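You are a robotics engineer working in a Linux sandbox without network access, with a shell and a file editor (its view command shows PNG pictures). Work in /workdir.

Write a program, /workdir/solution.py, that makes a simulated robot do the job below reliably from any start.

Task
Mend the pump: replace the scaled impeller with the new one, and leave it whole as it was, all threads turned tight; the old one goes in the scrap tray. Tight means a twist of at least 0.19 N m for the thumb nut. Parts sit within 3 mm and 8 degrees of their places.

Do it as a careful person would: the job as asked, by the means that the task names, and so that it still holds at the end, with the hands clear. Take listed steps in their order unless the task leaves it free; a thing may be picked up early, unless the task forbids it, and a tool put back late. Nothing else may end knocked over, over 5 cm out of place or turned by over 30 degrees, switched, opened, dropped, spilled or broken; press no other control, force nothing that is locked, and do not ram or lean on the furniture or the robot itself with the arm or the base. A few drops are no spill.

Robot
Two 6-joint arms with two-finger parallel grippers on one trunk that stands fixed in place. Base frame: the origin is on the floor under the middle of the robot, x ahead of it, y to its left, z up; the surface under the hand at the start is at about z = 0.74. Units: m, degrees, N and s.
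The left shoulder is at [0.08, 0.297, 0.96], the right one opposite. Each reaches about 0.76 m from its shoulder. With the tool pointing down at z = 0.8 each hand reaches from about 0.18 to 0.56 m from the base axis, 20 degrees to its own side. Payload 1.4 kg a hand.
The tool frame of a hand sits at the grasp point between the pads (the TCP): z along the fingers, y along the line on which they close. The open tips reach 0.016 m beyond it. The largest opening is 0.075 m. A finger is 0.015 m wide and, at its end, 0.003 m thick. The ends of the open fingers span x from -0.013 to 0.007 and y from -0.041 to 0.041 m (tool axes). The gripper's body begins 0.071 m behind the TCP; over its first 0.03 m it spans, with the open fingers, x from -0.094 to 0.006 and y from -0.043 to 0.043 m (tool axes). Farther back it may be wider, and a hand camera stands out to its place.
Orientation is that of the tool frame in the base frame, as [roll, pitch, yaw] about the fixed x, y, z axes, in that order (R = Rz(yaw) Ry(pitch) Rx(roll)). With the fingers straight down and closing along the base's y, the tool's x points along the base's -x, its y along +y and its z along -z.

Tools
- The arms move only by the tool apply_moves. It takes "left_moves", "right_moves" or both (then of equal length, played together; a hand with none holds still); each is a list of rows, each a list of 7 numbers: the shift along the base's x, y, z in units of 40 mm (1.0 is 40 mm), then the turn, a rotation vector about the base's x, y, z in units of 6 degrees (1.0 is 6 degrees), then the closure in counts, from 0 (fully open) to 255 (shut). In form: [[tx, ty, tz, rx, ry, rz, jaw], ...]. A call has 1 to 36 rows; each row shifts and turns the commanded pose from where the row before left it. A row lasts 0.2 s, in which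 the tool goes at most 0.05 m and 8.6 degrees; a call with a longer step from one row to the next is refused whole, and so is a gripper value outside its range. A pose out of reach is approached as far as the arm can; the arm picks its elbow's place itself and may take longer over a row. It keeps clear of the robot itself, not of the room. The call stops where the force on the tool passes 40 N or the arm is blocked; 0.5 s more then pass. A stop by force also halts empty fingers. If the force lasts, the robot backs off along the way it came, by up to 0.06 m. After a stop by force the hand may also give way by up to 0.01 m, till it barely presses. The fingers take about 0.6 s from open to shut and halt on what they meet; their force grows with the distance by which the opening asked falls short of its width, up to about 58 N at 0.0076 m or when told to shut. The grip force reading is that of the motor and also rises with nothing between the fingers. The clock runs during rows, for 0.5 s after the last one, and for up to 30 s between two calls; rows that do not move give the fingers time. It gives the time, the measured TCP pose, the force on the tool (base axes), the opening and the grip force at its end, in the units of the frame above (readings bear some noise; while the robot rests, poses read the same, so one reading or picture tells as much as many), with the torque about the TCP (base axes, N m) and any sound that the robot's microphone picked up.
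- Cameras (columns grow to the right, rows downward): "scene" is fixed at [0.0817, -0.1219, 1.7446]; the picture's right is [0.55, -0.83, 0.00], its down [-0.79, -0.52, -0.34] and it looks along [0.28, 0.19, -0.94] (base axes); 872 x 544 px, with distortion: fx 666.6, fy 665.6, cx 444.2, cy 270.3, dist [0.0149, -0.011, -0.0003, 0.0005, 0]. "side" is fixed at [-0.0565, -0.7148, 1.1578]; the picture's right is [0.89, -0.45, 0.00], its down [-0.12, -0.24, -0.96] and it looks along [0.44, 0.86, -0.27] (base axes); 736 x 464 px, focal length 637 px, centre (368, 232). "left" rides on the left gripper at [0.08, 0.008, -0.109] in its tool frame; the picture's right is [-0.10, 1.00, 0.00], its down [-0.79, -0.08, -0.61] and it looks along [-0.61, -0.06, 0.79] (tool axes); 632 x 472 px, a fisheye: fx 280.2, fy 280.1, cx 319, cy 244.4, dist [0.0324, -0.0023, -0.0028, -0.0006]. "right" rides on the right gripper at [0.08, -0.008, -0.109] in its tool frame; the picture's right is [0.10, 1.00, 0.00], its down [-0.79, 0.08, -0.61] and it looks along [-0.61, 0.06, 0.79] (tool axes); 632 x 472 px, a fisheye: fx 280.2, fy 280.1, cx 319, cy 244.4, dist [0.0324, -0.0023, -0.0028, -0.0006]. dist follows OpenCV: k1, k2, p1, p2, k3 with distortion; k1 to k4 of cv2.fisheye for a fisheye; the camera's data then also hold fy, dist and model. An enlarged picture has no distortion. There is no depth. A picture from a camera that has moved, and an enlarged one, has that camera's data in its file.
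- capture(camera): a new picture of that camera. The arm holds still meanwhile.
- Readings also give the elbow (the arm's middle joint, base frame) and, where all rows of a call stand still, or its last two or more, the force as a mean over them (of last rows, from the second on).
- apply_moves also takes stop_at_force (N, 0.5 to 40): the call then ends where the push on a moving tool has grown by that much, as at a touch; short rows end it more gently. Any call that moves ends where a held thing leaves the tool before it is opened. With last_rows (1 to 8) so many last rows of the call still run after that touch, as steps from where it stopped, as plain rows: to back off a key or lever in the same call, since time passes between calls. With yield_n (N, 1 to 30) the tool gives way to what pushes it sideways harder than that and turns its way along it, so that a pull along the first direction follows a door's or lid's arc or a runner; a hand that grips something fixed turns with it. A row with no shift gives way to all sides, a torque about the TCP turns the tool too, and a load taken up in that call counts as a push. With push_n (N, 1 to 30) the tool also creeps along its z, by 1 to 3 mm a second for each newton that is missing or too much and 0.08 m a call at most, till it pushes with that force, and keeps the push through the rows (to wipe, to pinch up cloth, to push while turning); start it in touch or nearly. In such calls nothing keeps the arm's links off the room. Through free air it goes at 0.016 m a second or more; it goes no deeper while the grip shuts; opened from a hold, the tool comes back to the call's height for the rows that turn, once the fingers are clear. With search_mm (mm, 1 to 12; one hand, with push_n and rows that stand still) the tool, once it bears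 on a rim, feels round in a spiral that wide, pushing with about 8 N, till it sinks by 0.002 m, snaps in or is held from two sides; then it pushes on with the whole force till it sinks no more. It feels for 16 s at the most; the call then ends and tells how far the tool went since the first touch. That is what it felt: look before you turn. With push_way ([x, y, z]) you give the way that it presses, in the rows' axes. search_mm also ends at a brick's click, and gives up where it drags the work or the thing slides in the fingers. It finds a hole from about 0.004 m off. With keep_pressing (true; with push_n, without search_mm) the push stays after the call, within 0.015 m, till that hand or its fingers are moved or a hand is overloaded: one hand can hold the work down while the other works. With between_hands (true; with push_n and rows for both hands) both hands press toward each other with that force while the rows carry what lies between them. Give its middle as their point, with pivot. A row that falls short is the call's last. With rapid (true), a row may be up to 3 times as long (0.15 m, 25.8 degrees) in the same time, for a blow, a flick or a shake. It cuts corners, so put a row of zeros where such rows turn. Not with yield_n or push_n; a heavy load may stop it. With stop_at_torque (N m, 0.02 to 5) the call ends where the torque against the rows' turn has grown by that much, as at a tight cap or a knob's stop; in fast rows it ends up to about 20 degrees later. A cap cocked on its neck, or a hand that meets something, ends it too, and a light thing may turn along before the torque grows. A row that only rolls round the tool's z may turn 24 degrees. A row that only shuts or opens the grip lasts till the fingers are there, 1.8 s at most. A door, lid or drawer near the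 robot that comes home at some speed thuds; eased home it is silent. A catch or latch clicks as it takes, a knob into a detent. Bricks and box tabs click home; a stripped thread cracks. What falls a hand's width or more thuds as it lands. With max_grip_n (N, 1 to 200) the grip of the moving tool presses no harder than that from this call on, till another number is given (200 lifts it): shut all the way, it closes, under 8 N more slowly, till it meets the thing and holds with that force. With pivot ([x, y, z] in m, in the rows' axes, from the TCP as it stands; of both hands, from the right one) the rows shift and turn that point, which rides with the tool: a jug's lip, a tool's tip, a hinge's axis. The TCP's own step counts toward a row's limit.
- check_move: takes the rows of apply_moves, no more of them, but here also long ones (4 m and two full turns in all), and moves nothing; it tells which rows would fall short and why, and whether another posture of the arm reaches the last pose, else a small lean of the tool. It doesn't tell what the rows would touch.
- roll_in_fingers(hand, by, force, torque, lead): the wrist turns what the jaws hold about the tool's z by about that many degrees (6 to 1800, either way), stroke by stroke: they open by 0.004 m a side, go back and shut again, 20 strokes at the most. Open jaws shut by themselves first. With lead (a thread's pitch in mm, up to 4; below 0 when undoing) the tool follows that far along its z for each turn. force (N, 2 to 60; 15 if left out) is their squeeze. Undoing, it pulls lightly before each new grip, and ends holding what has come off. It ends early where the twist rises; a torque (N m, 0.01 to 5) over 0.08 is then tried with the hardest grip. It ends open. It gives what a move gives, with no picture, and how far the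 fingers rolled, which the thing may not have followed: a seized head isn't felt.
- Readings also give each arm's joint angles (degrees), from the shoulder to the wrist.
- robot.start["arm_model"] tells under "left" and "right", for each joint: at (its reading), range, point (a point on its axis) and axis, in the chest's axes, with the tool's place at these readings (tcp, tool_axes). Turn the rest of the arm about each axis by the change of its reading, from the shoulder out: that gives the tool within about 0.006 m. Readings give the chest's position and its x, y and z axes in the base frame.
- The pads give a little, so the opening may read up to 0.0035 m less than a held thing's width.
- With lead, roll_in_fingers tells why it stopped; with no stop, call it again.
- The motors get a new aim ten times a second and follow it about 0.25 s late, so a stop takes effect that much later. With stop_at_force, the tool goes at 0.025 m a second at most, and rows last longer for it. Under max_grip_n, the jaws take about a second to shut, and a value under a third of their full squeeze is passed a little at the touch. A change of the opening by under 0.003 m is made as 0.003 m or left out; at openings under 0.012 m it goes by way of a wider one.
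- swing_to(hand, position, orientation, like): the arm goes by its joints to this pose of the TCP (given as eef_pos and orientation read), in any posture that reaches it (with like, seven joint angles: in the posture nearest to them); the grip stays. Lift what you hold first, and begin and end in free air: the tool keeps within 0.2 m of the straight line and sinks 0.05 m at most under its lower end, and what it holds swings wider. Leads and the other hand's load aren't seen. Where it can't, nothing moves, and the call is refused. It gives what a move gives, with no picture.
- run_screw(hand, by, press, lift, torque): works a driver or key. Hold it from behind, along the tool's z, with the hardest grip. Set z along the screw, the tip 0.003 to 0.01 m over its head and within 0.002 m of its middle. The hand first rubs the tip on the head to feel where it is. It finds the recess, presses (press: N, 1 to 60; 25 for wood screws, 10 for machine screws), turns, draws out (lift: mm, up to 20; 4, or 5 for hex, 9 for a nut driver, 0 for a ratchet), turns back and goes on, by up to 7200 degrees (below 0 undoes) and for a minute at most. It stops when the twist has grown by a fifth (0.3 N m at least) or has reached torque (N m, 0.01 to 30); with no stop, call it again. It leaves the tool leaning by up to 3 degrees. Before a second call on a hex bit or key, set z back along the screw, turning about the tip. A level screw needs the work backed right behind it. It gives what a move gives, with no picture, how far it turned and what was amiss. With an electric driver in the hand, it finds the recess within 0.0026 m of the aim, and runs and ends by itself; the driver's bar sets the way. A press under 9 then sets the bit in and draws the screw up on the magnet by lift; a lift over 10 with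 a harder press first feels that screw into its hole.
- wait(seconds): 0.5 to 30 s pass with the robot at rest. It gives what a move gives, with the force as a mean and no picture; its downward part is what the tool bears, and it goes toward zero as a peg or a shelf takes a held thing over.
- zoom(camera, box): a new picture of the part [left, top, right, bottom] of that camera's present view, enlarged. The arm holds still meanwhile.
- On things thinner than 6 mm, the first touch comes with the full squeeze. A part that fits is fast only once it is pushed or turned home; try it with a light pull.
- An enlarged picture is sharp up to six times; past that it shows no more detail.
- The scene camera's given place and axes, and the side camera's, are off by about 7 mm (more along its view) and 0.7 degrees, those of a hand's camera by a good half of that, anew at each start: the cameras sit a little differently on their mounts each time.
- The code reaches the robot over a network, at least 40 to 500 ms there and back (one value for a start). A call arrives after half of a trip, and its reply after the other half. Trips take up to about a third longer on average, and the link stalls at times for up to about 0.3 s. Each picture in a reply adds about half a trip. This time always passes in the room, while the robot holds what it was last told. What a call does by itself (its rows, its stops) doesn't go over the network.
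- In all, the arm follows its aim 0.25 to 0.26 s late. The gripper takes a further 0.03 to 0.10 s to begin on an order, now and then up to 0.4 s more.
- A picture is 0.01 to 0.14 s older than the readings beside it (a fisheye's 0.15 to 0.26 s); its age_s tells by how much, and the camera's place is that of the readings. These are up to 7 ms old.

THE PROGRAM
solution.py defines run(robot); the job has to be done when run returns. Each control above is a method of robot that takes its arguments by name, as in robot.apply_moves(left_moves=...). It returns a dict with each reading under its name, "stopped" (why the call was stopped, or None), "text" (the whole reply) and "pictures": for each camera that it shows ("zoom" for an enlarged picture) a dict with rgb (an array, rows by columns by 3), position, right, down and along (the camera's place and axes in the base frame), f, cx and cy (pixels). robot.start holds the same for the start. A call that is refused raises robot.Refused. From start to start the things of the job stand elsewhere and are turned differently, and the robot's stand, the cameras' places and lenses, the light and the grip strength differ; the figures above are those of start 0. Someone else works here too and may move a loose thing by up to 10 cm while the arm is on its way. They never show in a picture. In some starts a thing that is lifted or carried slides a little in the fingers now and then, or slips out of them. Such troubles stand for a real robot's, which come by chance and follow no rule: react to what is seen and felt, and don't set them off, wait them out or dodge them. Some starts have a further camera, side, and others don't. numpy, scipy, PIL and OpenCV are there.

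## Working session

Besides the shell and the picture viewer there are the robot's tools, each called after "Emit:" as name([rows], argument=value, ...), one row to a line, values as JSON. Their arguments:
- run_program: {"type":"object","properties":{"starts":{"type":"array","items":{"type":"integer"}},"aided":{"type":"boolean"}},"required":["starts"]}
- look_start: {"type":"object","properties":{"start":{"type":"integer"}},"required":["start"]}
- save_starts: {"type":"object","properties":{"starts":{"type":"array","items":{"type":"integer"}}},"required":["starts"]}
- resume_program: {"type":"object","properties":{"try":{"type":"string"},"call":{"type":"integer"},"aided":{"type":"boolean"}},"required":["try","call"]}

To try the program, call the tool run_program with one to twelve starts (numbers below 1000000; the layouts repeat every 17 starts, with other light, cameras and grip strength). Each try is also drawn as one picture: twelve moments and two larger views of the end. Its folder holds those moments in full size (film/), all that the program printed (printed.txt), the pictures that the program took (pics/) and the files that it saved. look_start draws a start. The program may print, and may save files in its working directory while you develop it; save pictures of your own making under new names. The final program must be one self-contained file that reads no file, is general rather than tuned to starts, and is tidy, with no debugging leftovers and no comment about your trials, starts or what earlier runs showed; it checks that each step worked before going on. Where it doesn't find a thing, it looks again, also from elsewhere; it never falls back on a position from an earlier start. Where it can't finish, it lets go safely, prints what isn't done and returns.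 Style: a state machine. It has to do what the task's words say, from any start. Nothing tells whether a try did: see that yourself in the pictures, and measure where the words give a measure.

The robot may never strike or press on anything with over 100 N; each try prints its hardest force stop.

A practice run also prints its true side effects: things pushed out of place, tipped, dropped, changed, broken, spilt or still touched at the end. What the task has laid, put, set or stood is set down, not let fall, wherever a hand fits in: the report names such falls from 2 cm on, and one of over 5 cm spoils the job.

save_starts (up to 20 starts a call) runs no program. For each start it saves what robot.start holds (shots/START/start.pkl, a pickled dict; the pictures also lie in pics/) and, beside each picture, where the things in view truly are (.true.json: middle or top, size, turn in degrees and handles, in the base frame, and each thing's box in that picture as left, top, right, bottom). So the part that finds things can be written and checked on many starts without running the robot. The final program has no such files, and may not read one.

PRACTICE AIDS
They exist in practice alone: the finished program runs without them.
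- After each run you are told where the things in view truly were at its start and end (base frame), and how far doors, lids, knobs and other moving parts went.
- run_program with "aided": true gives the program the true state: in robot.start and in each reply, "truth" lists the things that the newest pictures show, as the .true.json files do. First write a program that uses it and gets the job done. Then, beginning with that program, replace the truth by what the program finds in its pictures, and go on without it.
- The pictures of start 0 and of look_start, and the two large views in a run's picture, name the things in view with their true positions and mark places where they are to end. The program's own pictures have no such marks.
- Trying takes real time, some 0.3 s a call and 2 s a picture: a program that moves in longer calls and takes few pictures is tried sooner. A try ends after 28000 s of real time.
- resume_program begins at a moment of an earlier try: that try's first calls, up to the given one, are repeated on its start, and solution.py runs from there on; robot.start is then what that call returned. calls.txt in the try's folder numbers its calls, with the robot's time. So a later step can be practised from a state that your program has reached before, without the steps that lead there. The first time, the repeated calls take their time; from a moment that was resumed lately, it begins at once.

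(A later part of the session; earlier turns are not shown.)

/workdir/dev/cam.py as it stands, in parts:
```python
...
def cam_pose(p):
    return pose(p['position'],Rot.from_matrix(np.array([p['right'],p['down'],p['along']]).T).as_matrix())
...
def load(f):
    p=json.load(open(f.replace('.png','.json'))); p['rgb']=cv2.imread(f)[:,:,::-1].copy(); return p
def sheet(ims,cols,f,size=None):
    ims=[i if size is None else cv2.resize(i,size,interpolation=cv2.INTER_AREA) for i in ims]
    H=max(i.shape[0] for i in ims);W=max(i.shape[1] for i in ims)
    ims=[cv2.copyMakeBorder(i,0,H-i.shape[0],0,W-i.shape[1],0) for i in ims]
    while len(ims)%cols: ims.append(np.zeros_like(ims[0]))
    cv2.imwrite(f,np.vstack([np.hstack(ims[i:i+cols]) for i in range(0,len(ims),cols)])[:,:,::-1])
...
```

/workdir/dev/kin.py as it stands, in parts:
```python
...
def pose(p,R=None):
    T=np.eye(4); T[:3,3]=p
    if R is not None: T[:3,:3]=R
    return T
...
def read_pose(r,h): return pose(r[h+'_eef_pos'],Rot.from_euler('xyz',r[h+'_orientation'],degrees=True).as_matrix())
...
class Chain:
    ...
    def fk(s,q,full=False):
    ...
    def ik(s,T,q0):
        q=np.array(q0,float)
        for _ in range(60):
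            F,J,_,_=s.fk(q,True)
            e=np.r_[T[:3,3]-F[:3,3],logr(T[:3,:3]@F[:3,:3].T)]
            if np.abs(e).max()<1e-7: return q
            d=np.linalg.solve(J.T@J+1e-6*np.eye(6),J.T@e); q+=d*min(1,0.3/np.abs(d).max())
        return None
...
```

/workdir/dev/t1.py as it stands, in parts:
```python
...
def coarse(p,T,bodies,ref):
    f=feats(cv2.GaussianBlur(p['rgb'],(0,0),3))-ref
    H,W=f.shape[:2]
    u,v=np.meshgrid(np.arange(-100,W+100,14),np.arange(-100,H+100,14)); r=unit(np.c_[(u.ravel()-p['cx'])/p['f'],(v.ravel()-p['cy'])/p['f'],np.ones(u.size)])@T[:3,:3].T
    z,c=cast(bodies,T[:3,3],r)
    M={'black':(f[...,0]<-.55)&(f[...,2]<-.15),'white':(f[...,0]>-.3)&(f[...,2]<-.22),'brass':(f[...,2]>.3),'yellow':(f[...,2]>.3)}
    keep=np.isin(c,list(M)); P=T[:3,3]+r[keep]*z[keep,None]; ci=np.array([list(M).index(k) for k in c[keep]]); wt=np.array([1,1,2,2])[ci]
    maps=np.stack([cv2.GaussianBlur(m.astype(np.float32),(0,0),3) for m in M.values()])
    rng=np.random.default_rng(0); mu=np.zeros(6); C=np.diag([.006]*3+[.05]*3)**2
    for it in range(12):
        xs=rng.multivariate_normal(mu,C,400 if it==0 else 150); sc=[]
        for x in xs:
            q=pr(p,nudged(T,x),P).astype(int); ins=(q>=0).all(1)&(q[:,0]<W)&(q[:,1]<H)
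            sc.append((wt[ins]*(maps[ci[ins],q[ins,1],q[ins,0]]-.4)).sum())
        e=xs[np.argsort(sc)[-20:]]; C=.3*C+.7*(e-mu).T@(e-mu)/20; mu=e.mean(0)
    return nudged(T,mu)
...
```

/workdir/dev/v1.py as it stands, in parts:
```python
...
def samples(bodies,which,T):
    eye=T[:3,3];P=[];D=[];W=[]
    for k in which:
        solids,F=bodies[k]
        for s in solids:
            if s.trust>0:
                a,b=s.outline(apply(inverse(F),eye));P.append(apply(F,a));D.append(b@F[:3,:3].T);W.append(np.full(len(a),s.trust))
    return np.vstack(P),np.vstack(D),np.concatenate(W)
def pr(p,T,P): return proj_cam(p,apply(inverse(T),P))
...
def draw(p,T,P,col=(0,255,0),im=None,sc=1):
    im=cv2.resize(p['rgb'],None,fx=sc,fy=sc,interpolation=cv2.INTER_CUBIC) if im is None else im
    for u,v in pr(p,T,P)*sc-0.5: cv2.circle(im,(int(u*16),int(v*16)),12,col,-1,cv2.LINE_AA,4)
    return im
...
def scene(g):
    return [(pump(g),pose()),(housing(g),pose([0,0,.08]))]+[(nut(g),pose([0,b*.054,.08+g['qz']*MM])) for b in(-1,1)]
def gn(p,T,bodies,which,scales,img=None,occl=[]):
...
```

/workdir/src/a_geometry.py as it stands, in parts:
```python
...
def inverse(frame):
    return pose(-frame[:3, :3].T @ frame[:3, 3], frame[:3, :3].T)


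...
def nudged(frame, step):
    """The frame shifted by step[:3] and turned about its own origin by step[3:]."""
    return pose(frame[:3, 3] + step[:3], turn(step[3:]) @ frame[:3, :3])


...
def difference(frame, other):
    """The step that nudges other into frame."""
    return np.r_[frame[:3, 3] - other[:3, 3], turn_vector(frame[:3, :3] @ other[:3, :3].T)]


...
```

View /workdir/pics/a.png

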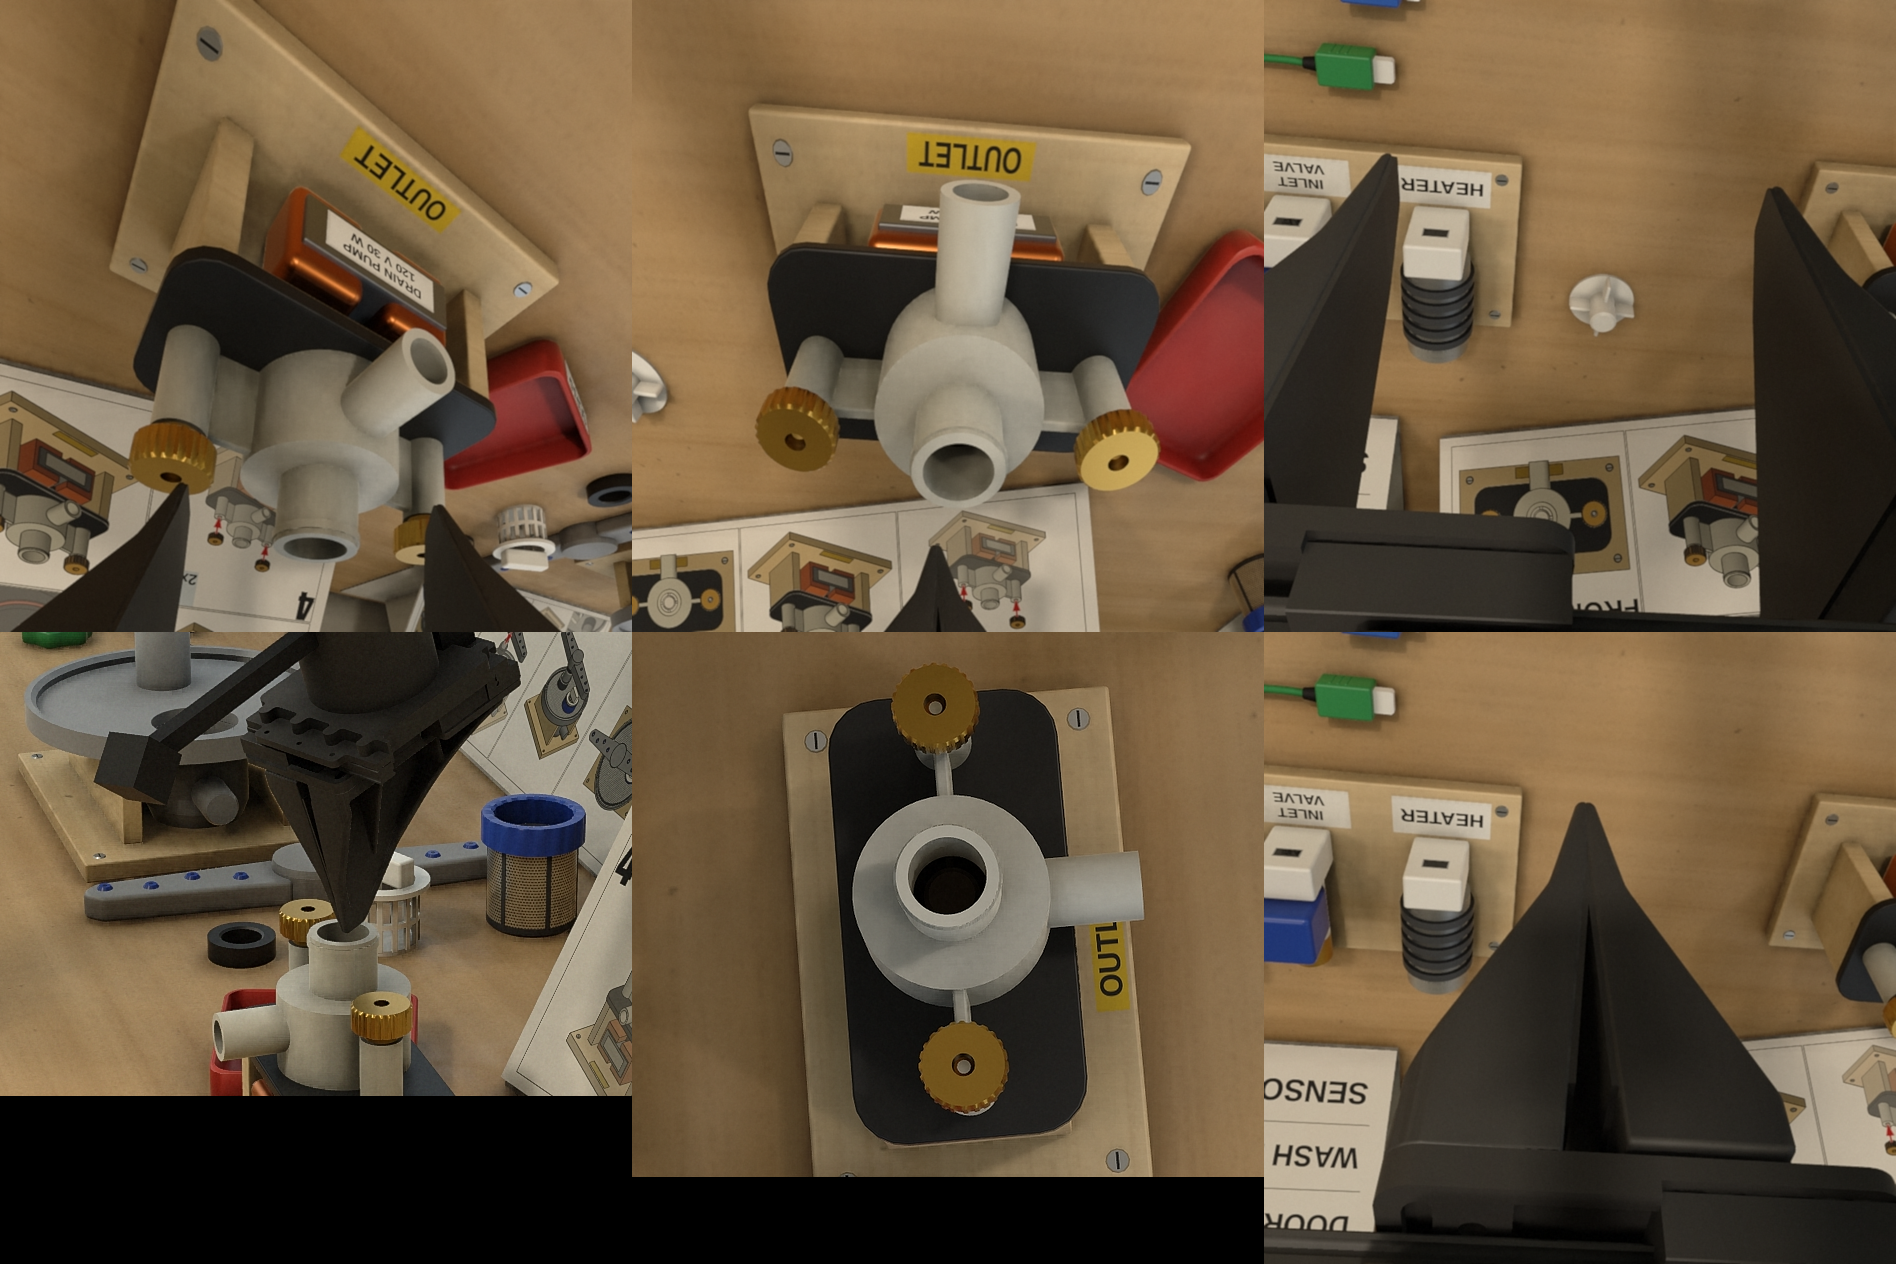

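```bash
cd /workdir/dev; sed -i "s/C=np.diag(\[.006\]\*3+\[.05\]\*3)\*\*2/C=np.diag([.006]*3+[.05 if p['f']<1500 else .012]*3)**2/" t1.py; time python3 t1.py
```

```text
0 scene [ 8.6 18.2 -4.9 -0.3  0.9 -0.5] 0.43
0 pump [-5.8  1.7  8.1  1.7  4.4  4.1] 0.42
0 pump [-5.6  0.6 11.6  2.4  4.   4.2] 0.39
0 pump [-37.6   9.5 -12.1  -0.8  -3.8   2.6] 0.37
0 pump [-2.3  2.2  7.7  1.   5.7  4. ] 0.34
0 pump [-0.6 -2.7  6.5  1.7  3.9  3.8] 0.43
0 pump [12.5  2.1  3.9  1.   5.2  3.9] 0.42
0 pump [13.7  8.5  3.7 -0.4  4.5  3.5] 0.35
0 pump [10.8  9.9  1.7  0.6  2.6  3.9] 0.37
0 pump [ 0.3  5.4  2.6 -0.8  2.8  3.5] 0.39
0 pump [-6.4  5.4  8.1  2.2  5.8  3.8] 0.43
0 pump [-2.4 13.8  7.6  2.8  6.6  4. ] 0.48
0 pump [-2.3 14.4  3.6  4.4  5.2  4.6] 0.36
0 pump [-2.1 13.1  2.2  4.2  7.6  3.3] 0.46
0 pump [-8.6 10.2  4.7  2.8  6.9  4.2] 0.4
0 pump [ 5.6 18.   0.2  3.5  6.   4.4] 0.46
0 pump [-7.4 -0.5  7.9  2.3  4.3  4.6] 0.35
1 scene [-4.8 -4.6 19.6  0.3 -0.2  0.5] 0.47
1 pump [-1.8 -6.1  4.  -0.9 -0.1  1.1] 0.39
1 pump [-0.  -5.2  5.7 -0.7  0.3  0.9] 0.36
1 pump [-21.5 -22.9 -12.2   1.   -7.2   4.7] 0.33
1 pump [-1.  -6.2  5.9 -1.1 -0.1  1.6] 0.36
1 pump [ 6.2 -4.5  3.3 -1.   1.1  0.5] 0.4
1 pump [ 6.5 -0.4  5.1 -2.   0.6  0.8] 0.34
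1 pump [ 7.3  2.5  4.  -2.   1.   1.1] 0.36
1 pump [14.  -4.1  4.2  0.5  2.9  1.8] 0.36
1 pump [ 4.5 -1.3  6.  -2.5  0.3  0.5] 0.41
1 pump [ -2.1 -11.7   2.7   0.5   0.1   1.3] 0.39
1 pump [-5.6 -5.8  4.5  0.1 -0.2  1. ] 0.37
1 pump [-1.8 -7.   5.4  1.   0.8  2. ] 0.33
1 pump [-3.1 -9.2  4.5  1.   1.1  1.9] 0.42
1 pump [-6.1 -8.3  2.8  0.2  0.1  1.2] 0.39
1 pump [-2.3 -3.1  5.  -0.1  0.5  1.5] 0.41
1 pump [ 0.3 -5.8  2.6 -1.   0.3  0.9] 0.37
3 scene [ -4.  -11.8   4.6   0.8  -0.    0.5] 0.44
3 pump [ 7.9 -6.4  3.4 -1.2  0.6  1.5] 0.37
3 pump [10.  -1.7  4.3 -2.1  1.5  0.9] 0.35
3 pump [ -9.8 -20.2  -7.   -0.7  -5.8   4.6] 0.34
3 pump [ 8.4 -1.   6.6 -3.   1.   0.8] 0.4
3 pump [ 7.4  0.6  5.8 -2.5  0.6  0.9] 0.42
3 pump [ 7.9  3.   4.6 -2.5  1.5  0.7] 0.4
3 pump [ 8.6  5.4  1.7 -2.4  2.6  1. ] 0.47
3 pump [11.8  2.1  2.5 -0.   3.5  2.7] 0.35
3 pump [ 8.7  4.7  7.3 -4.   1.6  1. ] 0.43
3 pump [  7.5 -10.8   1.5  -1.2   1.    0.6] 0.39
3 pump [  5.6 -10.8   1.9  -1.4   1.5   1.5] 0.4
3 pump [  1.8 -12.8   2.4  -0.8   1.2   1.4] 0.42
3 pump [  0.4 -14.9   2.5  -1.    1.    1.2] 0.39
3 pump [  2.3 -11.8   1.9  -1.3   0.7   0.9] 0.36
3 pump [  1.8 -11.9   0.2  -0.8   1.3   1.4] 0.42
3 pump [10.  -2.6  2.5 -2.3  1.5  0.9] 0.37
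8 scene [ 4.6 10.9 -4.9 -0.5  0.9 -0.4] 0.47
8 pump [-11.3  -5.4   1.9   1.2  -1.2   2.3] 0.44
8 pump [-13.9  -6.4   3.8   1.6  -1.8   2.5] 0.41
8 pump [-29.   -1.8  -9.8   0.2  -6.1   2.5] 0.38
8 pump [-12.2  -6.9   3.5   1.1  -1.    2.4] 0.4
8 pump [ -9.  -12.    0.2   1.5  -1.7   2.4] 0.44
8 pump [-6.1 -7.7  0.4  0.7 -2.1  2. ] 0.42
8 pump [ 3.4 -5.7 -1.4  1.2 -0.6  1.6] 0.39
8 pump [-4.8 -8.  -1.4  1.6 -4.2  2.3] 0.38
8 pump [ -5.4 -12.8  -2.6   1.4  -1.9   2.1] 0.45
8 pump [-11.   -4.2   4.2   1.7  -0.    2.6] 0.4
8 pump [-9.5  0.2  7.5  3.  -0.4  2.4] 0.47
8 pump [-4.   4.7  8.4  2.3  0.4  2.2] 0.47
8 pump [-3.4  3.8  6.3  3.3  1.2  1.2] 0.48
8 pump [-9.5 -0.1  7.7  3.4  0.7  2.4] 0.42
8 pump [-0.2  6.1  7.3  1.8  0.7  2.1] 0.49
8 pump [-13.3  -7.1   1.2   1.4  -1.4   2.2] 0.42
real	0m18.081s
user	0m18.055s
sys	0m0.323s
```

```bash
cd /workdir/dev; cat > t2.py <<'EOF'
from v1 import *
def ba(views,G,keys,scene,which,sched):
    for scales in sched:
        B=scene(G); Bs=[scene({**G,k:G[k]+1e-4}) for k in keys]
        H=np.eye(len(keys))*.3; b=np.zeros(len(keys)); fr=[]
        for v in views:
            p=v['o']['pic']; w_=v.get('which',which); T,i=gn(p,v['T'],B,w_,scales); v['T0g']=v['T']; v['T']=T
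            T,i=gn(p,v['T'],B,w_,scales[-1:]); T=v['T']; v['i']=i
            P=i['P'];n=i['n'];w=i['w'];u=pr(p,T,P); res=((i['target']-u)*n).sum(1)
            Jg=[]
            for Bk in Bs:
                Pk=samples(Bk,w_,T)[0][i['idx']]; d=((pr(p,T,Pk)-u)*n).sum(1)/1e-4; Jg.append(d if np.abs(d).max()<500 else d*0)
            Jg=np.array(Jg).T
            J=np.array([((pr(p,nudged(T,e*1e-5),P)-u)*n).sum(1)/1e-5 for e in np.eye(6)]).T
            A=np.linalg.solve((J.T*w)@J,(J.T*w)); Jr=Jg-J@(A@Jg); rr=res-J@(A@res)
            H+=(Jr.T*w)@Jr; b+=(Jr.T*w)@rr; v['frac']=(i['W']*(abs(i['res'])<1)).sum()/i['W'].sum(); fr.append(v['frac'])
        dx=np.linalg.solve(H,b); G={**G,**{k:G[k]+1.2*x for k,x in zip(keys,dx)}}
        print(round(np.mean(fr),3),round(np.abs(dx).max(),3),flush=True)
    print({k:round(float(x),2) for k,x in G.items()})
    return G
if __name__=='__main__':
    V=pickle.load(open('fit1.pkl','rb')); V=[v for k,v in enumerate(V) if k%17!=3 and v['s'] in(1,3,8)]
    keys=[k for k in G if k not in('rz','nw')]
    G=ba(V,G,keys,scene,range(4),[[(12,7)]]*3+[[(10,4)]]*4+[[(6,2.5)]]*3+[[(4,1.5)]]*3)
    pickle.dump((V,G),open('fit2.pkl','wb'))
    sheet([draw(v['o']['pic'],v['T'],v['i']['P'],sc=1.5)[:948,:948] for v in (V[1],V[7])],2,'/workdir/pics/a.png')
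EOF
time python3 t2.py
```

```text
0.273 1.934
0.568 0.973
0.672 0.641
0.777 0.348
0.804 0.201
0.808 0.079
0.81 0.102
0.826 0.14
0.837 0.137
0.847 0.058
0.852 0.04
0.853 0.031
0.851 0.025
{'bx': 54.83, 'by': 84.82, 'bz': 12.28, 'lx': -47.87, 'lhx': 4.48, 'lhy': 24.94, 'px': 35.91, 'py': 69.91, 'pz0': 75.52, 'pr': 15.9, 'sx': 43.92, 'sy': 73.94, 'sr': 3.99, 'hz': 36.69, 'hr': 29.5, 'tz': 62.59, 'tr': 11.35, 'bl': 0.84, 'br': 16.0, 'ti': 11.36, 'ox': 57.01, 'oz': 20.59, 'oi': 7.3, 'rz': 33.0, 'qz': 36.5, 'qr': 8.77, 'n0': 5.19, 'n1': 14.81, 'nw': 10.0, 'nr': 12.92, 'nh': 3.3, 'or': 10.54}
real	1m16.378s
user	1m16.213s
sys	0m0.271s
```

```bash
cd /workdir/dev; cat > t3.py <<'EOF'
from t2 import *
V,G=pickle.load(open('fit2.pkl','rb'))
G.update(tr=14.3,br=15,bl=2,ti=11.3)
keys=[k for k in G if k not in('rz','nw')]
G=ba(V,G,keys,scene,range(4),[[(6,2.5)]]*3+[[(4,1.5)]]*3)
pickle.dump((V,G),open('fit3.pkl','wb'))
sheet([draw(v['o']['pic'],v['T'],v['i']['P'],sc=1.5)[:948,:948] for v in (V[1],V[8])],2,'/workdir/pics/a.png')
print([round(v['frac'],2) for v in V])
EOF
time python3 t3.py
```

```text
0.792 0.606
0.845 0.049
0.848 0.127
0.85 0.045
0.849 0.025
0.848 0.02
{'bx': 54.82, 'by': 84.82, 'bz': 12.28, 'lx': -47.87, 'lhx': 4.48, 'lhy': 24.94, 'px': 35.91, 'py': 69.91, 'pz0': 75.51, 'pr': 15.9, 'sx': 43.92, 'sy': 73.93, 'sr': 3.99, 'hz': 36.68, 'hr': 29.49, 'tz': 62.55, 'tr': 15.06, 'bl': 1.9, 'br': 15.01, 'ti': 11.36, 'ox': 57.0, 'oz': 20.57, 'oi': 7.3, 'rz': 33.0, 'qz': 36.48, 'qr': 8.77, 'n0': 5.22, 'n1': 14.76, 'nw': 10.0, 'nr': 12.94, 'nh': 3.3, 'or': 10.54}
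[np.float64(0.92), np.float64(0.84), np.float64(0.83), np.float64(0.79), np.float64(0.87), np.float64(0.8), np.float64(0.88), np.float64(0.84), np.float64(0.85), np.float64(0.88), np.float64(0.83), np.float64(0.88), np.float64(0.8), np.float64(0.83), np.float64(0.89), np.float64(0.85), np.float64(0.88), np.float64(0.81), np.float64(0.79), np.float64(0.81), np.float64(0.86), np.float64(0.82), np.float64(0.88), np.float64(0.8), np.float64(0.84), np.float64(0.85), np.float64(0.83), np.float64(0.87), np.float64(0.8), np.float64(0.86), np.float64(0.9), np.float64(0.81), np.float64(0.85), np.float64(0.88), np.float64(0.87), np.float64(0.83), np.float64(0.9), np.float64(0.87), np.float64(0.88), np.float64(0.74), np.float64(0.86), np.float64(0.85), np.float64(0.85), np.float64(0.87), np.float64(0.87), np.float64(0.87), np.float64(0.85), np.float64(0.86)]
real	0m36.956s
user	0m36.831s
sys	0m0.183s
```

View /workdir/pics/a.png

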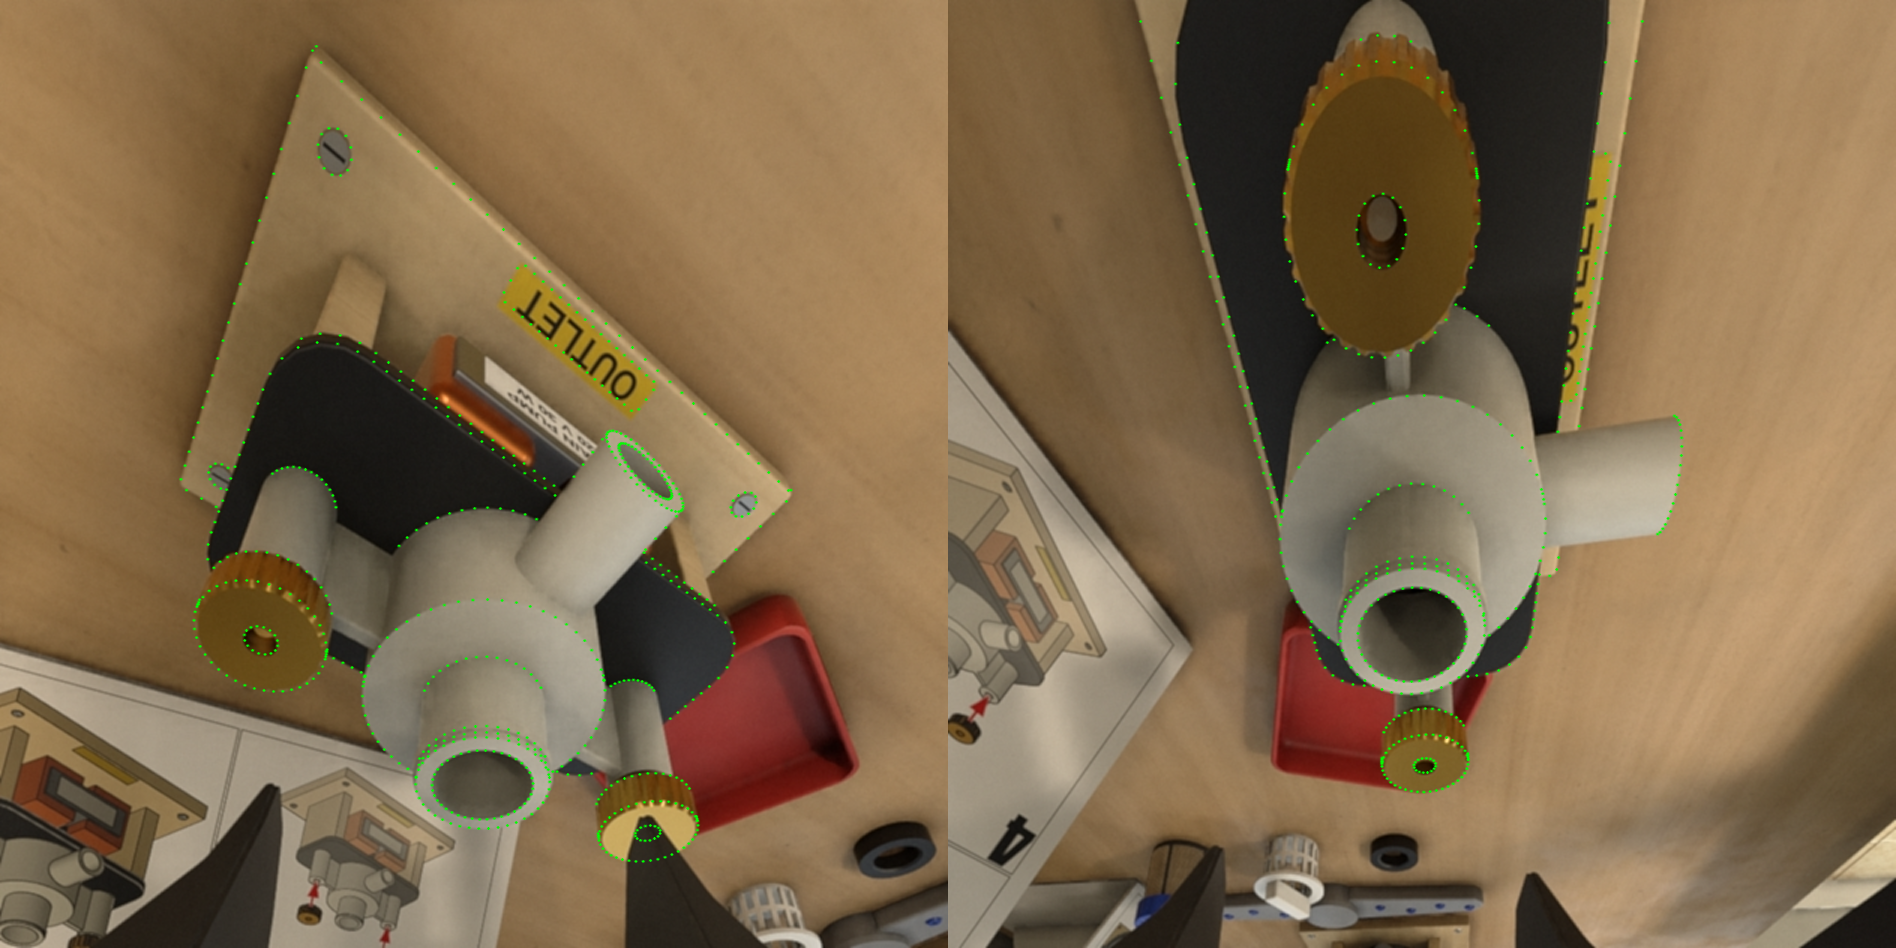

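```bash
cd /workdir/dev; cat > t4.py <<'EOF'
from t2 import *
import kin
from scipy.optimize import least_squares
np.set_printoptions(precision=2,suppress=True,linewidth=200)
V,G=pickle.load(open('fit3.pkl','rb'))
V0=pickle.load(open('fit1.pkl','rb')); V0=[v for k,v in enumerate(V0) if k%17!=3 and v['s']==0]
for v in V0: v['T'],v['i']=gn(v['o']['pic'],v['T'],scene(G),range(4),[(14,7),(10,4),(10,4),(6,2.5),(4,1.5)])
V=V0+V; pickle.dump((V,G),open('fit4.pkl','wb'))
for s in (0,1,3,8):
    d=pickle.load(open(f'/workdir/runs/005_start{s}/log.pkl','rb')); h=d['h']; ch=kin.Chain(d['start'],h)
    vs=[v for v in V if v['s']==s and v['o']['tag']=='pump']
    Q=[ch.ik(kin.read_pose(v['o']['r'],h),np.radians(v['o']['r'][h+'_joint angles'])[kin.IDX]) for v in vs]
    E=inverse(kin.read_pose(d['start'],h))@cam_pose(d['start']['pictures'][h])
    def dq(x):
        return np.array([ch.ik(v['W']@v['T']@inverse(nudged(E,x[:6])),q)-q for v,q in zip(vs,Q)])
    def f(x):
        D=dq(x); return np.r_[((D-np.median(D,0))*57.3/.15).ravel(),x[:3]/.003,x[3:]/.005]
    x=least_squares(f,np.zeros(6),loss='cauchy',x_scale=[.003]*3+[.005]*3,diff_step=None,jac='2-point').x
    def jac(x): return np.array([(f(x+e*1e-4)-f(x))/1e-4 for e in np.eye(6)]).T
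    x=least_squares(f,np.zeros(6),jac,loss='cauchy').x
    print(s,h,x*([1e3]*3+[57.3]*3))
    for q,e,v in zip(Q,dq(x),vs): print(np.round(q*57.3).astype(int),e*57.3,(q-v['o']['qc'])*57.3) if s in(0,3) else None
    print(np.median(dq(x),0)*57.3,np.std(dq(x),0)*57.3)
EOF
time python3 t4.py
```

```text
0 left [-1.11 -1.89 -1.73  0.73  0.21  0.04]
[27 31 80 48 90  0] [-2.03  3.91 -5.13  6.79 -0.29  2.47] [ 0.06 -0.6   0.49  0.11  0.09 -0.29]
[27 36 69 64 90  0] [-1.9   4.36 -6.19  7.35  0.05  2.55] [-0.02 -0.97  0.57 -0.4  -0.22 -0.08]
[27 32 68 54 90  0] [-1.93  4.35 -5.86  7.12 -0.56  2.61] [-0.09 -1.29  1.71 -1.11 -0.01 -0.23]
[27 36 71 54 99 27] [-1.78  4.39 -6.27  7.55 -0.37  2.65] [ 0.04 -0.92 -0.05 -0.09 -0.49 -0.77]
[ 25  41  63  67 102  56] [-1.52  5.1  -7.73  8.46 -0.3   2.71] [ 0.2  -1.06  0.95 -0.79 -0.34 -0.64]
[ 22  42  59  76 100  78] [-1.37  5.69 -8.86  9.1  -0.16  2.9 ] [ 0.33 -1.24  1.46 -1.17  0.53 -0.79]
[ 31  43  63  75 114  88] [-2.2   4.34 -6.23  7.27 -0.39  2.44] [-0.33  1.04 -0.57  0.57 -0.57 -0.39]
[ 28  35  71  55 113  47] [-1.75  4.27 -5.68  6.89 -0.74  2.59] [0.36 0.65 0.18 0.03 0.61 0.51]
[ 28  36  71  54  80 -28] [-1.52  4.37 -6.17  7.39 -0.11  2.84] [ 0.12 -0.82  0.03 -0.1   0.16  0.29]
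[ 29  41  63  67  78 -57] [-1.93  4.39 -6.59  7.48 -0.12  2.73] [-0.41 -1.07  1.2  -0.76  0.4   0.26]
[ 32  43  58  77  80 -79] [-2.03  4.12 -6.16  6.88 -0.29  2.65] [-0.32 -0.43  0.    0.11 -0.45  0.17]
[ 24  42  63  75  65 -88] [-1.35  4.98 -7.38  7.8  -0.28  3.07] [ 0.28  0.63 -0.14  0.19  0.48  0.37]
[ 26  35  70  55  67 -47] [-1.82  4.46 -6.06  7.57 -0.34  2.79] [-0.34  0.82  0.11 -0.14 -0.41 -0.31]
[ 32  40  68  71  89 -94] [-2.13  3.78 -5.4   6.35 -0.57  2.36] [-0.54 -0.86  0.1  -0.19 -0.67  0.2 ]
[27 32 81 50 91 -1] [-1.82  4.04 -5.22  6.89 -0.17  2.51] [ 0.07  0.64  0.77  1.57  1.   -0.67]
[-1.82  4.36 -6.17  7.35 -0.29  2.65] [0.25 0.47 0.96 0.66 0.2  0.18]
1 right [-1.76 -1.35 -2.75 -0.32  0.04 -0.01]
[-0.54  1.22 -1.28  1.22 -0.26 -1.51] [0.16 0.08 0.17 0.11 0.11 0.14]
3 right [-8.76 -1.8  -2.91 -0.15 -0.01  0.01]
[31 36 73 51 90  0] [-0.67  2.62 -2.58  2.37  0.23 -1.93] [-0.12 -0.75  0.91  0.04 -0.15 -0.41]
[31 42 60 68 90  0] [-0.67  2.69 -2.83  2.54  0.27 -1.83] [-0.12 -0.84  0.95 -0.51 -0.12 -0.13]
[31 38 59 58 90  0] [-0.59  3.03 -3.36  2.81  0.21 -1.89] [-0.15 -1.07  1.1  -0.63  0.03 -0.14]
[ 32  42  62  58  81 -28] [-0.57  2.75 -2.94  2.6   0.39 -1.67] [-0.13 -0.71 -0.56  0.07  0.53  0.54]
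[ 33  48  51  73  78 -56] [-0.6   2.7  -2.99  2.61  0.35 -1.58] [-0.24 -0.3  -0.23  0.18  0.47  0.61]
[ 37  50  46  82  80 -79] [-0.66  2.74 -3.01  2.64  0.18 -1.63] [-0.18 -0.7   0.86 -0.7  -0.3   0.49]
[ 28  48  53  79  66 -88] [-0.02  2.72 -3.05  2.6   0.29 -1.32] [ 0.3   0.88  0.12 -0.13  0.57  0.36]
[ 31  41  61  59  67 -47] [-0.38  2.86 -3.04  2.72  0.4  -1.59] [-0.22  0.9  -0.14  0.23 -0.31 -0.32]
[31 42 62 58 99 28] [-0.76  2.76 -3.    2.64  0.14 -1.96] [-0.13 -0.48 -0.48  0.38 -0.66 -0.51]
[ 30  48  51  72 102  57] [-0.44  2.95 -3.55  2.93  0.18 -1.9 ] [ 0.29 -0.42  0.1  -0.01 -0.57 -0.38]
[ 26  50  45  83 100  79] [-0.38  2.87 -3.47  2.86  0.33 -1.75] [ 0.29 -0.47  0.    0.15  0.35 -0.27]
[ 35  48  53  79 114  88] [-1.06  2.73 -2.92  2.48  0.17 -2.08] [-0.16  0.49  0.39 -0.02 -0.58 -0.17]
[ 32  41  61  59 113  47] [-0.63  2.81 -2.92  2.4  -0.06 -2.2 ] [ 0.41  1.25 -0.62  0.54  0.46  0.8 ]
[26 46 58 76 90 94] [-0.32  2.65 -2.99  2.74  0.4  -1.69] [ 0.22 -0.4  -0.15 -0.04  0.24 -0.59]
[31 38 72 51 90  0] [-0.67  2.72 -2.55  2.34  0.15 -1.84] [-0.01  1.22 -0.54  0.33 -0.05  0.45]
[-0.6   2.74 -2.99  2.61  0.23 -1.83] [0.23 0.11 0.27 0.17 0.12 0.21]Traceback (most recent call last):
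  File "/workdir/dev/t4.py", line 20, in <module>
    x=least_squares(f,np.zeros(6),jac,loss='cauchy').x
      ~~~~~~~~~~~~~^^^^^^^^^^^^^^^^^^^^^^^^^^^^^^^^^
    return func(*args, **kwargs)
    result = trf(vector_fun.fun, vector_fun.jac, x0, f0, J0, lb, ub, ftol, xtol,
                 gtol, max_nfev, x_scale, loss_function, tr_solver,
                 tr_options.copy(), verbose, callback=callback_wrapped)
    return trf_no_bounds(
        fun, jac, x0, f0, J0, ftol, xtol, gtol, max_nfev, x_scale,
        loss_function, tr_solver, tr_options, verbose, callback=callback)
    f_new = fun(x_new)
    self._update_fun()
    ~~~~~~~~~~~~~~~~^^
    self.f = self.fun_wrapped(xp_copy(self.x))
             ~~~~~~~~~~~~~~~~^^^^^^^^^^^^^^^^^
    return np.atleast_1d(self.fun(x))
                         ~~~~~~~~^^^
    return self.f(x, *self.args, **self.kwargs)
           ~~~~~~^^^^^^^^^^^^^^^^^^^^^^^^^^^^^^
  File "/workdir/dev/t4.py", line 17, in f
    D=dq(x); return np.r_[((D-np.median(D,0))*57.3/.15).ravel(),x[:3]/.003,x[3:]/.005]
  File "/workdir/dev/t4.py", line 15, in dq
    return np.array([ch.ik(v['W']@v['T']@inverse(nudged(E,x[:6])),q)-q for v,q in zip(vs,Q)])
                     ~~~~~~~~~~~~~~~~~~~~~~~~~~~~~~~~~~~~~~~~~~~~~~~^~
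TypeError: unsupported operand type(s) for -: 'NoneType' and 'float'

real	0m10.533s
user	0m10.224s
sys	0m0.371s
```

```bash
cd /workdir/dev; cat > t5.py <<'EOF'
from t2 import *
import kin
np.set_printoptions(precision=2,suppress=True,linewidth=200)
V,G=pickle.load(open('fit4.pkl','rb'))
U=np.array([1e3]*3+[57.3]*3)
for s in (0,1,3,8):
    d=pickle.load(open(f'/workdir/runs/005_start{s}/log.pkl','rb')); h=d['h']; ch=kin.Chain(d['start'],h)
    vs=[v for v in V if v['s']==s and v['o']['tag']=='pump']
    Q=[ch.ik(kin.read_pose(v['o']['r'],h),np.radians(v['o']['r'][h+'_joint angles'])[kin.IDX]) for v in vs]
    E=inverse(kin.read_pose(d['start'],h))@cam_pose(d['start']['pictures'][h])
    Tt=[v['W']@v['T']@inverse(E) for v in vs]
    if s in (0,8):
      for q,T in zip(Q,Tt): print(np.round(q*57.3).astype(int),difference(T,ch.fk(q))*U, difference(inverse(ch.fk(q))@T,np.eye(4))*U)
    def grav(q):
        T,J,P,A=ch.fk(q,True); pts=[(P[1]+P[2])/2,(P[2]+P[3])/2,P[3],P[4],T[:3,3]-.045*T[:3,0]-.11*T[:3,2]]; m=[1.4,1.,.45,.4,.7]; first=[1,2,3,4,5]
        return np.array([sum(A[j]@np.cross(p-P[j],[0,0,-9.81*k]) for p,k,f in zip(pts,m,first) if f>=j) for j in range(6)])
    for name,sg in dict(joint=[0]*6+[.05]*6+[.004]*3+[.006]*3+[0]*6+[0]*6,jointbase=[.01]*3+[.02]*3+[.05]*6+[.004]*3+[.006]*3+[0]*12,jbt=[.01]*3+[.02]*3+[.05]*6+[.01]*3+[.05]*3+[0]*12,grav=[.01]*3+[.02]*3+[.05]*6+[.004]*3+[.006]*3+[.01]*6+[0]*6,all=[.01]*3+[.02]*3+[.05]*6+[.004]*3+[.006]*3+[.01]*6+[.3]*6).items():
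        sg=np.array(sg)
        def f(z):
            x=z*sg
            return np.concatenate([difference(T,nudged(pose(),x[:6])@ch.fk(q+x[6:12]+x[18:24]*grav(q)+x[24:]*(q-v['o']['qc']))@nudged(pose(),x[12:18]))*U/([.5]*3+[.15]*3) for q,T,v in zip(Q,Tt,vs)])
        z=np.zeros(30)
        for it in range(3):
            r=f(z);J=np.array([(f(z+e*1e-3)-r)/1e-3 if sg@e else r*0 for e in np.eye(30)]).T
            z-=np.linalg.solve(J.T@J+np.eye(30),J.T@r+z)
        x=z*sg
        print(s,name,(f(z).reshape(-1,6)*([.5]*3+[.15]*3)).std(0),'base',x[:6]*U,'dq',x[6:12]*57.3,'tool',x[12:18]*U,*(['g',x[18:24]*57.3,x[24:]] if name in('grav','all') else []))
EOF
time python3 t5.py
```

```text
[27 31 80 48 90  0] [-2.23 11.87 -5.57  1.01  5.92  4.04] [ 8.91  9.49  2.72  0.34  5.74 -4.41]
[27 36 69 64 90  0] [-2.16 11.13 -1.78  1.6   5.59  4.29] [ 7.22  8.92  0.4   0.31  5.69 -4.45]
[27 32 68 54 90  0] [-2.19 11.13 -8.06  0.59  6.19  3.79] [ 9.85  8.88  4.22  0.44  5.77 -4.41]
[27 36 71 54 99 27] [-0.55 10.12 -5.55  0.64  5.35  3.93] [ 2.11 10.2   5.01 -2.18  5.28 -3.44]
[ 25  41  63  67 102  56] [ 0.77  9.28 -3.41  0.95  4.8   3.92] [-4.5   7.51  4.66 -4.27  3.51 -2.95]
[ 22  42  59  76 100  78] [ 1.82  9.89 -2.45  1.27  4.61  4.07] [-8.66  3.92  4.08 -5.23  1.41 -3.17]
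[ 31  43  63  75 114  88] [ 4.18 16.   -3.39  1.41  3.49  4.12] [-12.92   4.91   9.7   -5.07   0.75  -2.2 ]
[ 28  35  71  55 113  47] [ 0.89  9.65 -8.52  0.14  4.55  3.46] [ 0.31  8.41  9.79 -3.36  4.18 -1.99]
[ 28  36  71  54  80 -28] [-5.34 10.58 -5.34  1.74  6.48  3.91] [12.91  1.26  0.84  2.82  5.02 -5.2 ]
[ 29  41  63  67  78 -57] [-5.25 15.84 -2.28  2.51  6.09  4.34] [16.17 -4.28 -2.02  4.6   2.94 -5.7 ]
[ 32  43  58  77  80 -79] [-4.43 18.36 -1.64  2.96  5.3   4.47] [ 15.46 -10.9   -1.24   5.1    0.81  -5.48]
[ 24  42  63  75  65 -88] [-6.74 12.83 -1.73  2.86  6.76  3.79] [  9.3  -11.05  -2.17   5.1    0.06  -6.49]
[ 26  35  70  55  67 -47] [-5.59 14.27 -6.93  2.1   7.5   3.79] [16.61 -2.21 -1.49  4.03  3.67 -6.73]
[ 32  40  68  71  89 -94] [-3.8  19.01 -2.75  2.6   4.83  4.44] [ 13.07 -14.38   2.36   5.39  -0.69  -4.51]
[27 32 81 50 91 -1] [-3.28 10.58 -5.42  1.27  5.93  4.  ] [ 9.1   7.75  3.05  0.41  5.92 -4.18]
0 joint [1.19 1.83 1.18 0.23 0.24 0.15] base [0. 0. 0. 0. 0. 0.] dq [-1.8   4.38 -6.44  7.47 -0.41  2.6 ] tool [ 0.52 -2.95 -0.7   0.52  0.34 -0.02]
0 jointbase [0.5  1.03 0.58 0.08 0.11 0.15] base [ 9.98 11.43 -3.8   0.2   0.71 -0.52] dq [-0.01 -1.49  1.    5.29 -0.45  4.74] tool [-0.1  -0.77  0.56 -0.17  0.23 -0.06]
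0 jbt [0.5  1.03 0.58 0.08 0.11 0.15] base [10.02 11.68 -3.77  0.2   0.71 -0.53] dq [ 0.02 -1.49  1.01  5.28 -0.45  2.5 ] tool [-0.16 -2.48  0.58 -0.18  0.23 -2.34]
0 grav [0.5  1.01 0.55 0.07 0.1  0.15] base [11.88  9.77 -5.28  0.14  0.64 -0.66] dq [-0.13 -1.9   2.88  5.37 -0.42  4.75] tool [-0.24 -0.78  1.   -0.17  0.16 -0.06] g [ 0.    0.01 -0.31  0.47  0.58 -0.  ] [0. 0. 0. 0. 0. 0.]
0 all [0.3  0.54 0.18 0.07 0.08 0.07] base [ 7.33 10.08 -0.47  0.05  0.74 -0.39] dq [ 0.18 -0.94 -0.07  4.78 -0.28  4.76] tool [-1.37 -0.76 -0.62 -0.16  0.18 -0.06] g [0.   0.03 0.13 0.33 0.3  0.  ] [ 0.56  0.1   0.02 -0.    0.03  0.01]
1 joint [0.54 1.   0.49 0.07 0.08 0.14] base [0. 0. 0. 0. 0. 0.] dq [-0.47  1.17 -1.78  1.79 -0.19 -1.48] tool [-0.91 -0.7  -0.22 -0.38  0.03 -0.02]
1 jointbase [0.45 0.8  0.39 0.07 0.09 0.14] base [ 1.84 -4.22 -1.89 -0.32  0.3   0.02] dq [-0.29 -1.07  1.05  0.8  -0.35 -1.27] tool [-1.2  -0.9  -0.17 -0.31  0.03 -0.01]
1 jbt [0.45 0.8  0.39 0.06 0.09 0.14] base [ 1.76 -3.83 -1.91 -0.32  0.3   0.02] dq [-0.33 -1.07  1.05  0.8  -0.35 -0.7 ] tool [-1.23 -1.31 -0.19 -0.33  0.03 -0.62]
1 grav [0.44 0.77 0.36 0.06 0.09 0.14] base [ 3.92 -3.15 -4.07 -0.32  0.25  0.15] dq [-0.45 -2.14  2.56  0.89 -0.37 -1.29] tool [-1.42 -0.88 -0.06 -0.32 -0.02 -0.01] g [ 0.    0.05 -0.19  0.21  0.59 -0.  ] [0. 0. 0. 0. 0. 0.]
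1 all [0.13 0.29 0.17 0.05 0.05 0.05] base [ 2.54 -4.37 -0.9  -0.34  0.11  0.03] dq [-0.51 -0.44  0.3   0.53 -0.47 -1.43] tool [-2.15 -0.57 -1.08 -0.35 -0.02 -0.02] g [0.   0.01 0.08 0.16 0.32 0.  ] [0.62 0.06 0.02 0.03 0.09 0.09]
3 joint [0.83 1.34 0.76 0.08 0.08 0.18] base [0. 0. 0. 0. 0. 0.] dq [-0.55  2.62 -3.6   3.33  0.27 -1.74] tool [-8.   -1.62  0.95 -0.19  0.06 -0.02]
3 jointbase [0.63 0.93 0.42 0.06 0.09 0.18] base [ 5.37 -8.11 -4.53 -0.51  0.21  0.21] dq [-0.3  -0.58  0.09  2.44 -0.07 -1.26] tool [-7.64 -2.07  3.44 -0.04  0.04 -0.01]
3 jbt [0.63 0.93 0.42 0.06 0.09 0.18] base [ 5.34 -8.1  -4.5  -0.51  0.22  0.21] dq [-0.3  -0.59  0.1   2.44 -0.07 -0.71] tool [-7.66 -2.42  3.49 -0.04  0.04 -0.56]
3 grav [0.63 0.91 0.4  0.05 0.08 0.17] base [ 7.15 -6.88 -5.29 -0.47  0.12  0.33] dq [-0.43 -1.    0.97  2.47 -0.08 -1.27] tool [-7.76 -2.07  3.9  -0.04 -0.02 -0.01] g [ 0.    0.02 -0.12  0.23  0.6  -0.  ] [0. 0. 0. 0. 0. 0.]
3 all [0.17 0.21 0.16 0.06 0.05 0.04] base [  5.94 -11.12  -2.77  -0.67   0.06   0.18] dq [-0.44 -0.22 -0.55  1.99 -0.29 -1.38] tool [-8.64 -1.76  3.23 -0.06 -0.02 -0.01] g [ 0.    0.02  0.09  0.29  0.26 -0.  ] [0.7  0.07 0.01 0.02 0.08 0.09]
[32 37 71 52 90  0] [-3.21 -0.05 -0.36  0.79 -0.36  2.35] [ 2.64 -1.77 -0.56 -1.61  0.13 -1.92]
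[32 43 57 69 90  0] [-3.17 -0.67  0.17  1.07 -0.61  2.19] [ 2.25 -2.27 -0.59 -1.61  0.07 -1.93]
[32 40 56 59 90  0] [-3.78 -0.77 -0.7   0.56 -0.14  2.44] [ 2.8  -2.69 -0.57 -1.55  0.18 -1.96]
[32 44 59 59 99 28] [-1.53 -2.53  0.13  0.72 -0.67  2.29] [ 1.27 -2.62 -0.59 -1.51 -0.66 -1.87]
[ 31  49  48  73 102  57] [ 0.4  -3.87  0.02  1.25 -0.85  1.92] [ 1.34 -3.63 -0.33 -1.21 -1.35 -1.65]
[ 27  52  42  84 100  79] [ 3.   -2.17 -0.19  1.66 -0.79  1.86] [-0.09 -3.7   0.23 -0.73 -1.81 -1.75]
[ 36  50  50  80 114  88] [ 4.17 -0.69 -0.29  1.25 -1.25  1.89] [-1.75 -3.72  1.02 -0.58 -1.72 -1.85]
[ 33  43  58  61 113  47] [-0.9  -4.01 -0.67  0.6  -0.91  1.89] [ 2.12 -3.55 -0.5  -1.18 -1.02 -1.53]
[ 33  43  59  59  81 -28] [-5.87  0.11 -0.77  0.96 -0.12  2.17] [ 2.92 -5.15 -0.32 -1.28  0.81 -1.83]
[ 34  49  49  73  78 -57] [-4.56  4.94 -0.05  1.21 -0.14  2.36] [ 4.62 -4.72 -1.26 -0.71  1.25 -2.24]
[ 37  52  41  85  80 -79] [-3.45  6.6   0.02  1.25 -0.07  2.22] [ 4.26 -6.05 -0.85  0.09  1.16 -2.27]
[ 29  50  49  81  66 -88] [-4.89  4.68 -1.21  1.78  0.5   1.72] [ 2.3  -6.46  0.43  0.43  1.32 -2.11]
[ 32  42  58  60  67 -47] [-4.92  3.89 -2.45  1.24  0.56  2.31] [ 5.15 -4.34 -0.03 -0.81  1.26 -2.22]
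[ 38  47  56  77  90 -94] [-2.53  6.93  1.41  0.87 -0.36  2.17] [ 3.51 -6.48 -1.47  0.29  0.9  -2.17]
[33 38 71 52 90  0] [-4.89 -2.37 -0.84  0.88 -0.28  2.03] [ 2.92 -4.66 -0.16 -1.51  0.26 -1.62]
8 joint [0.6  0.92 0.37 0.1  0.08 0.17] base [0. 0. 0. 0. 0. 0.] dq [ 0.28  0.23 -0.33  0.56  1.49  2.19] tool [ 1.62 -3.43 -0.59 -0.15 -0.29 -0.01]
8 jointbase [0.62 0.88 0.39 0.09 0.08 0.16] base [-0.78  6.34 -3.69  0.38  0.19  0.07] dq [ 0.44 -0.66  0.09  0.69  1.28  2.31] tool [ 1.59 -3.29 -0.43 -0.19 -0.3  -0.01]
8 jbt [0.62 0.88 0.39 0.09 0.08 0.16] base [-0.54  6.45 -3.64  0.37  0.18  0.05] dq [ 0.45 -0.64  0.08  0.69  1.28  1.3 ] tool [ 1.53 -4.08 -0.44 -0.2  -0.3  -1.05]
8 grav [0.62 0.86 0.37 0.08 0.07 0.16] base [ 1.1   4.67 -5.51  0.32  0.14 -0.07] dq [ 0.34 -1.52  1.54  0.77  1.3   2.33] tool [ 1.42 -3.26 -0.07 -0.19 -0.36 -0.02] g [ 0.    0.03 -0.19  0.22  0.67 -0.  ] [0. 0. 0. 0. 0. 0.]
8 all [0.31 0.42 0.17 0.06 0.06 0.08] base [-1.22  6.03 -2.16  0.31  0.16  0.09] dq [ 0.49 -0.43  0.    0.36  1.34  2.33] tool [ 0.69 -3.17 -1.36 -0.18 -0.35 -0.02] g [ 0.    0.02 -0.    0.24  0.45  0.  ] [0.5  0.06 0.03 0.04 0.06 0.08]
real	0m14.088s
user	0m14.120s
sys	0m0.144s
```

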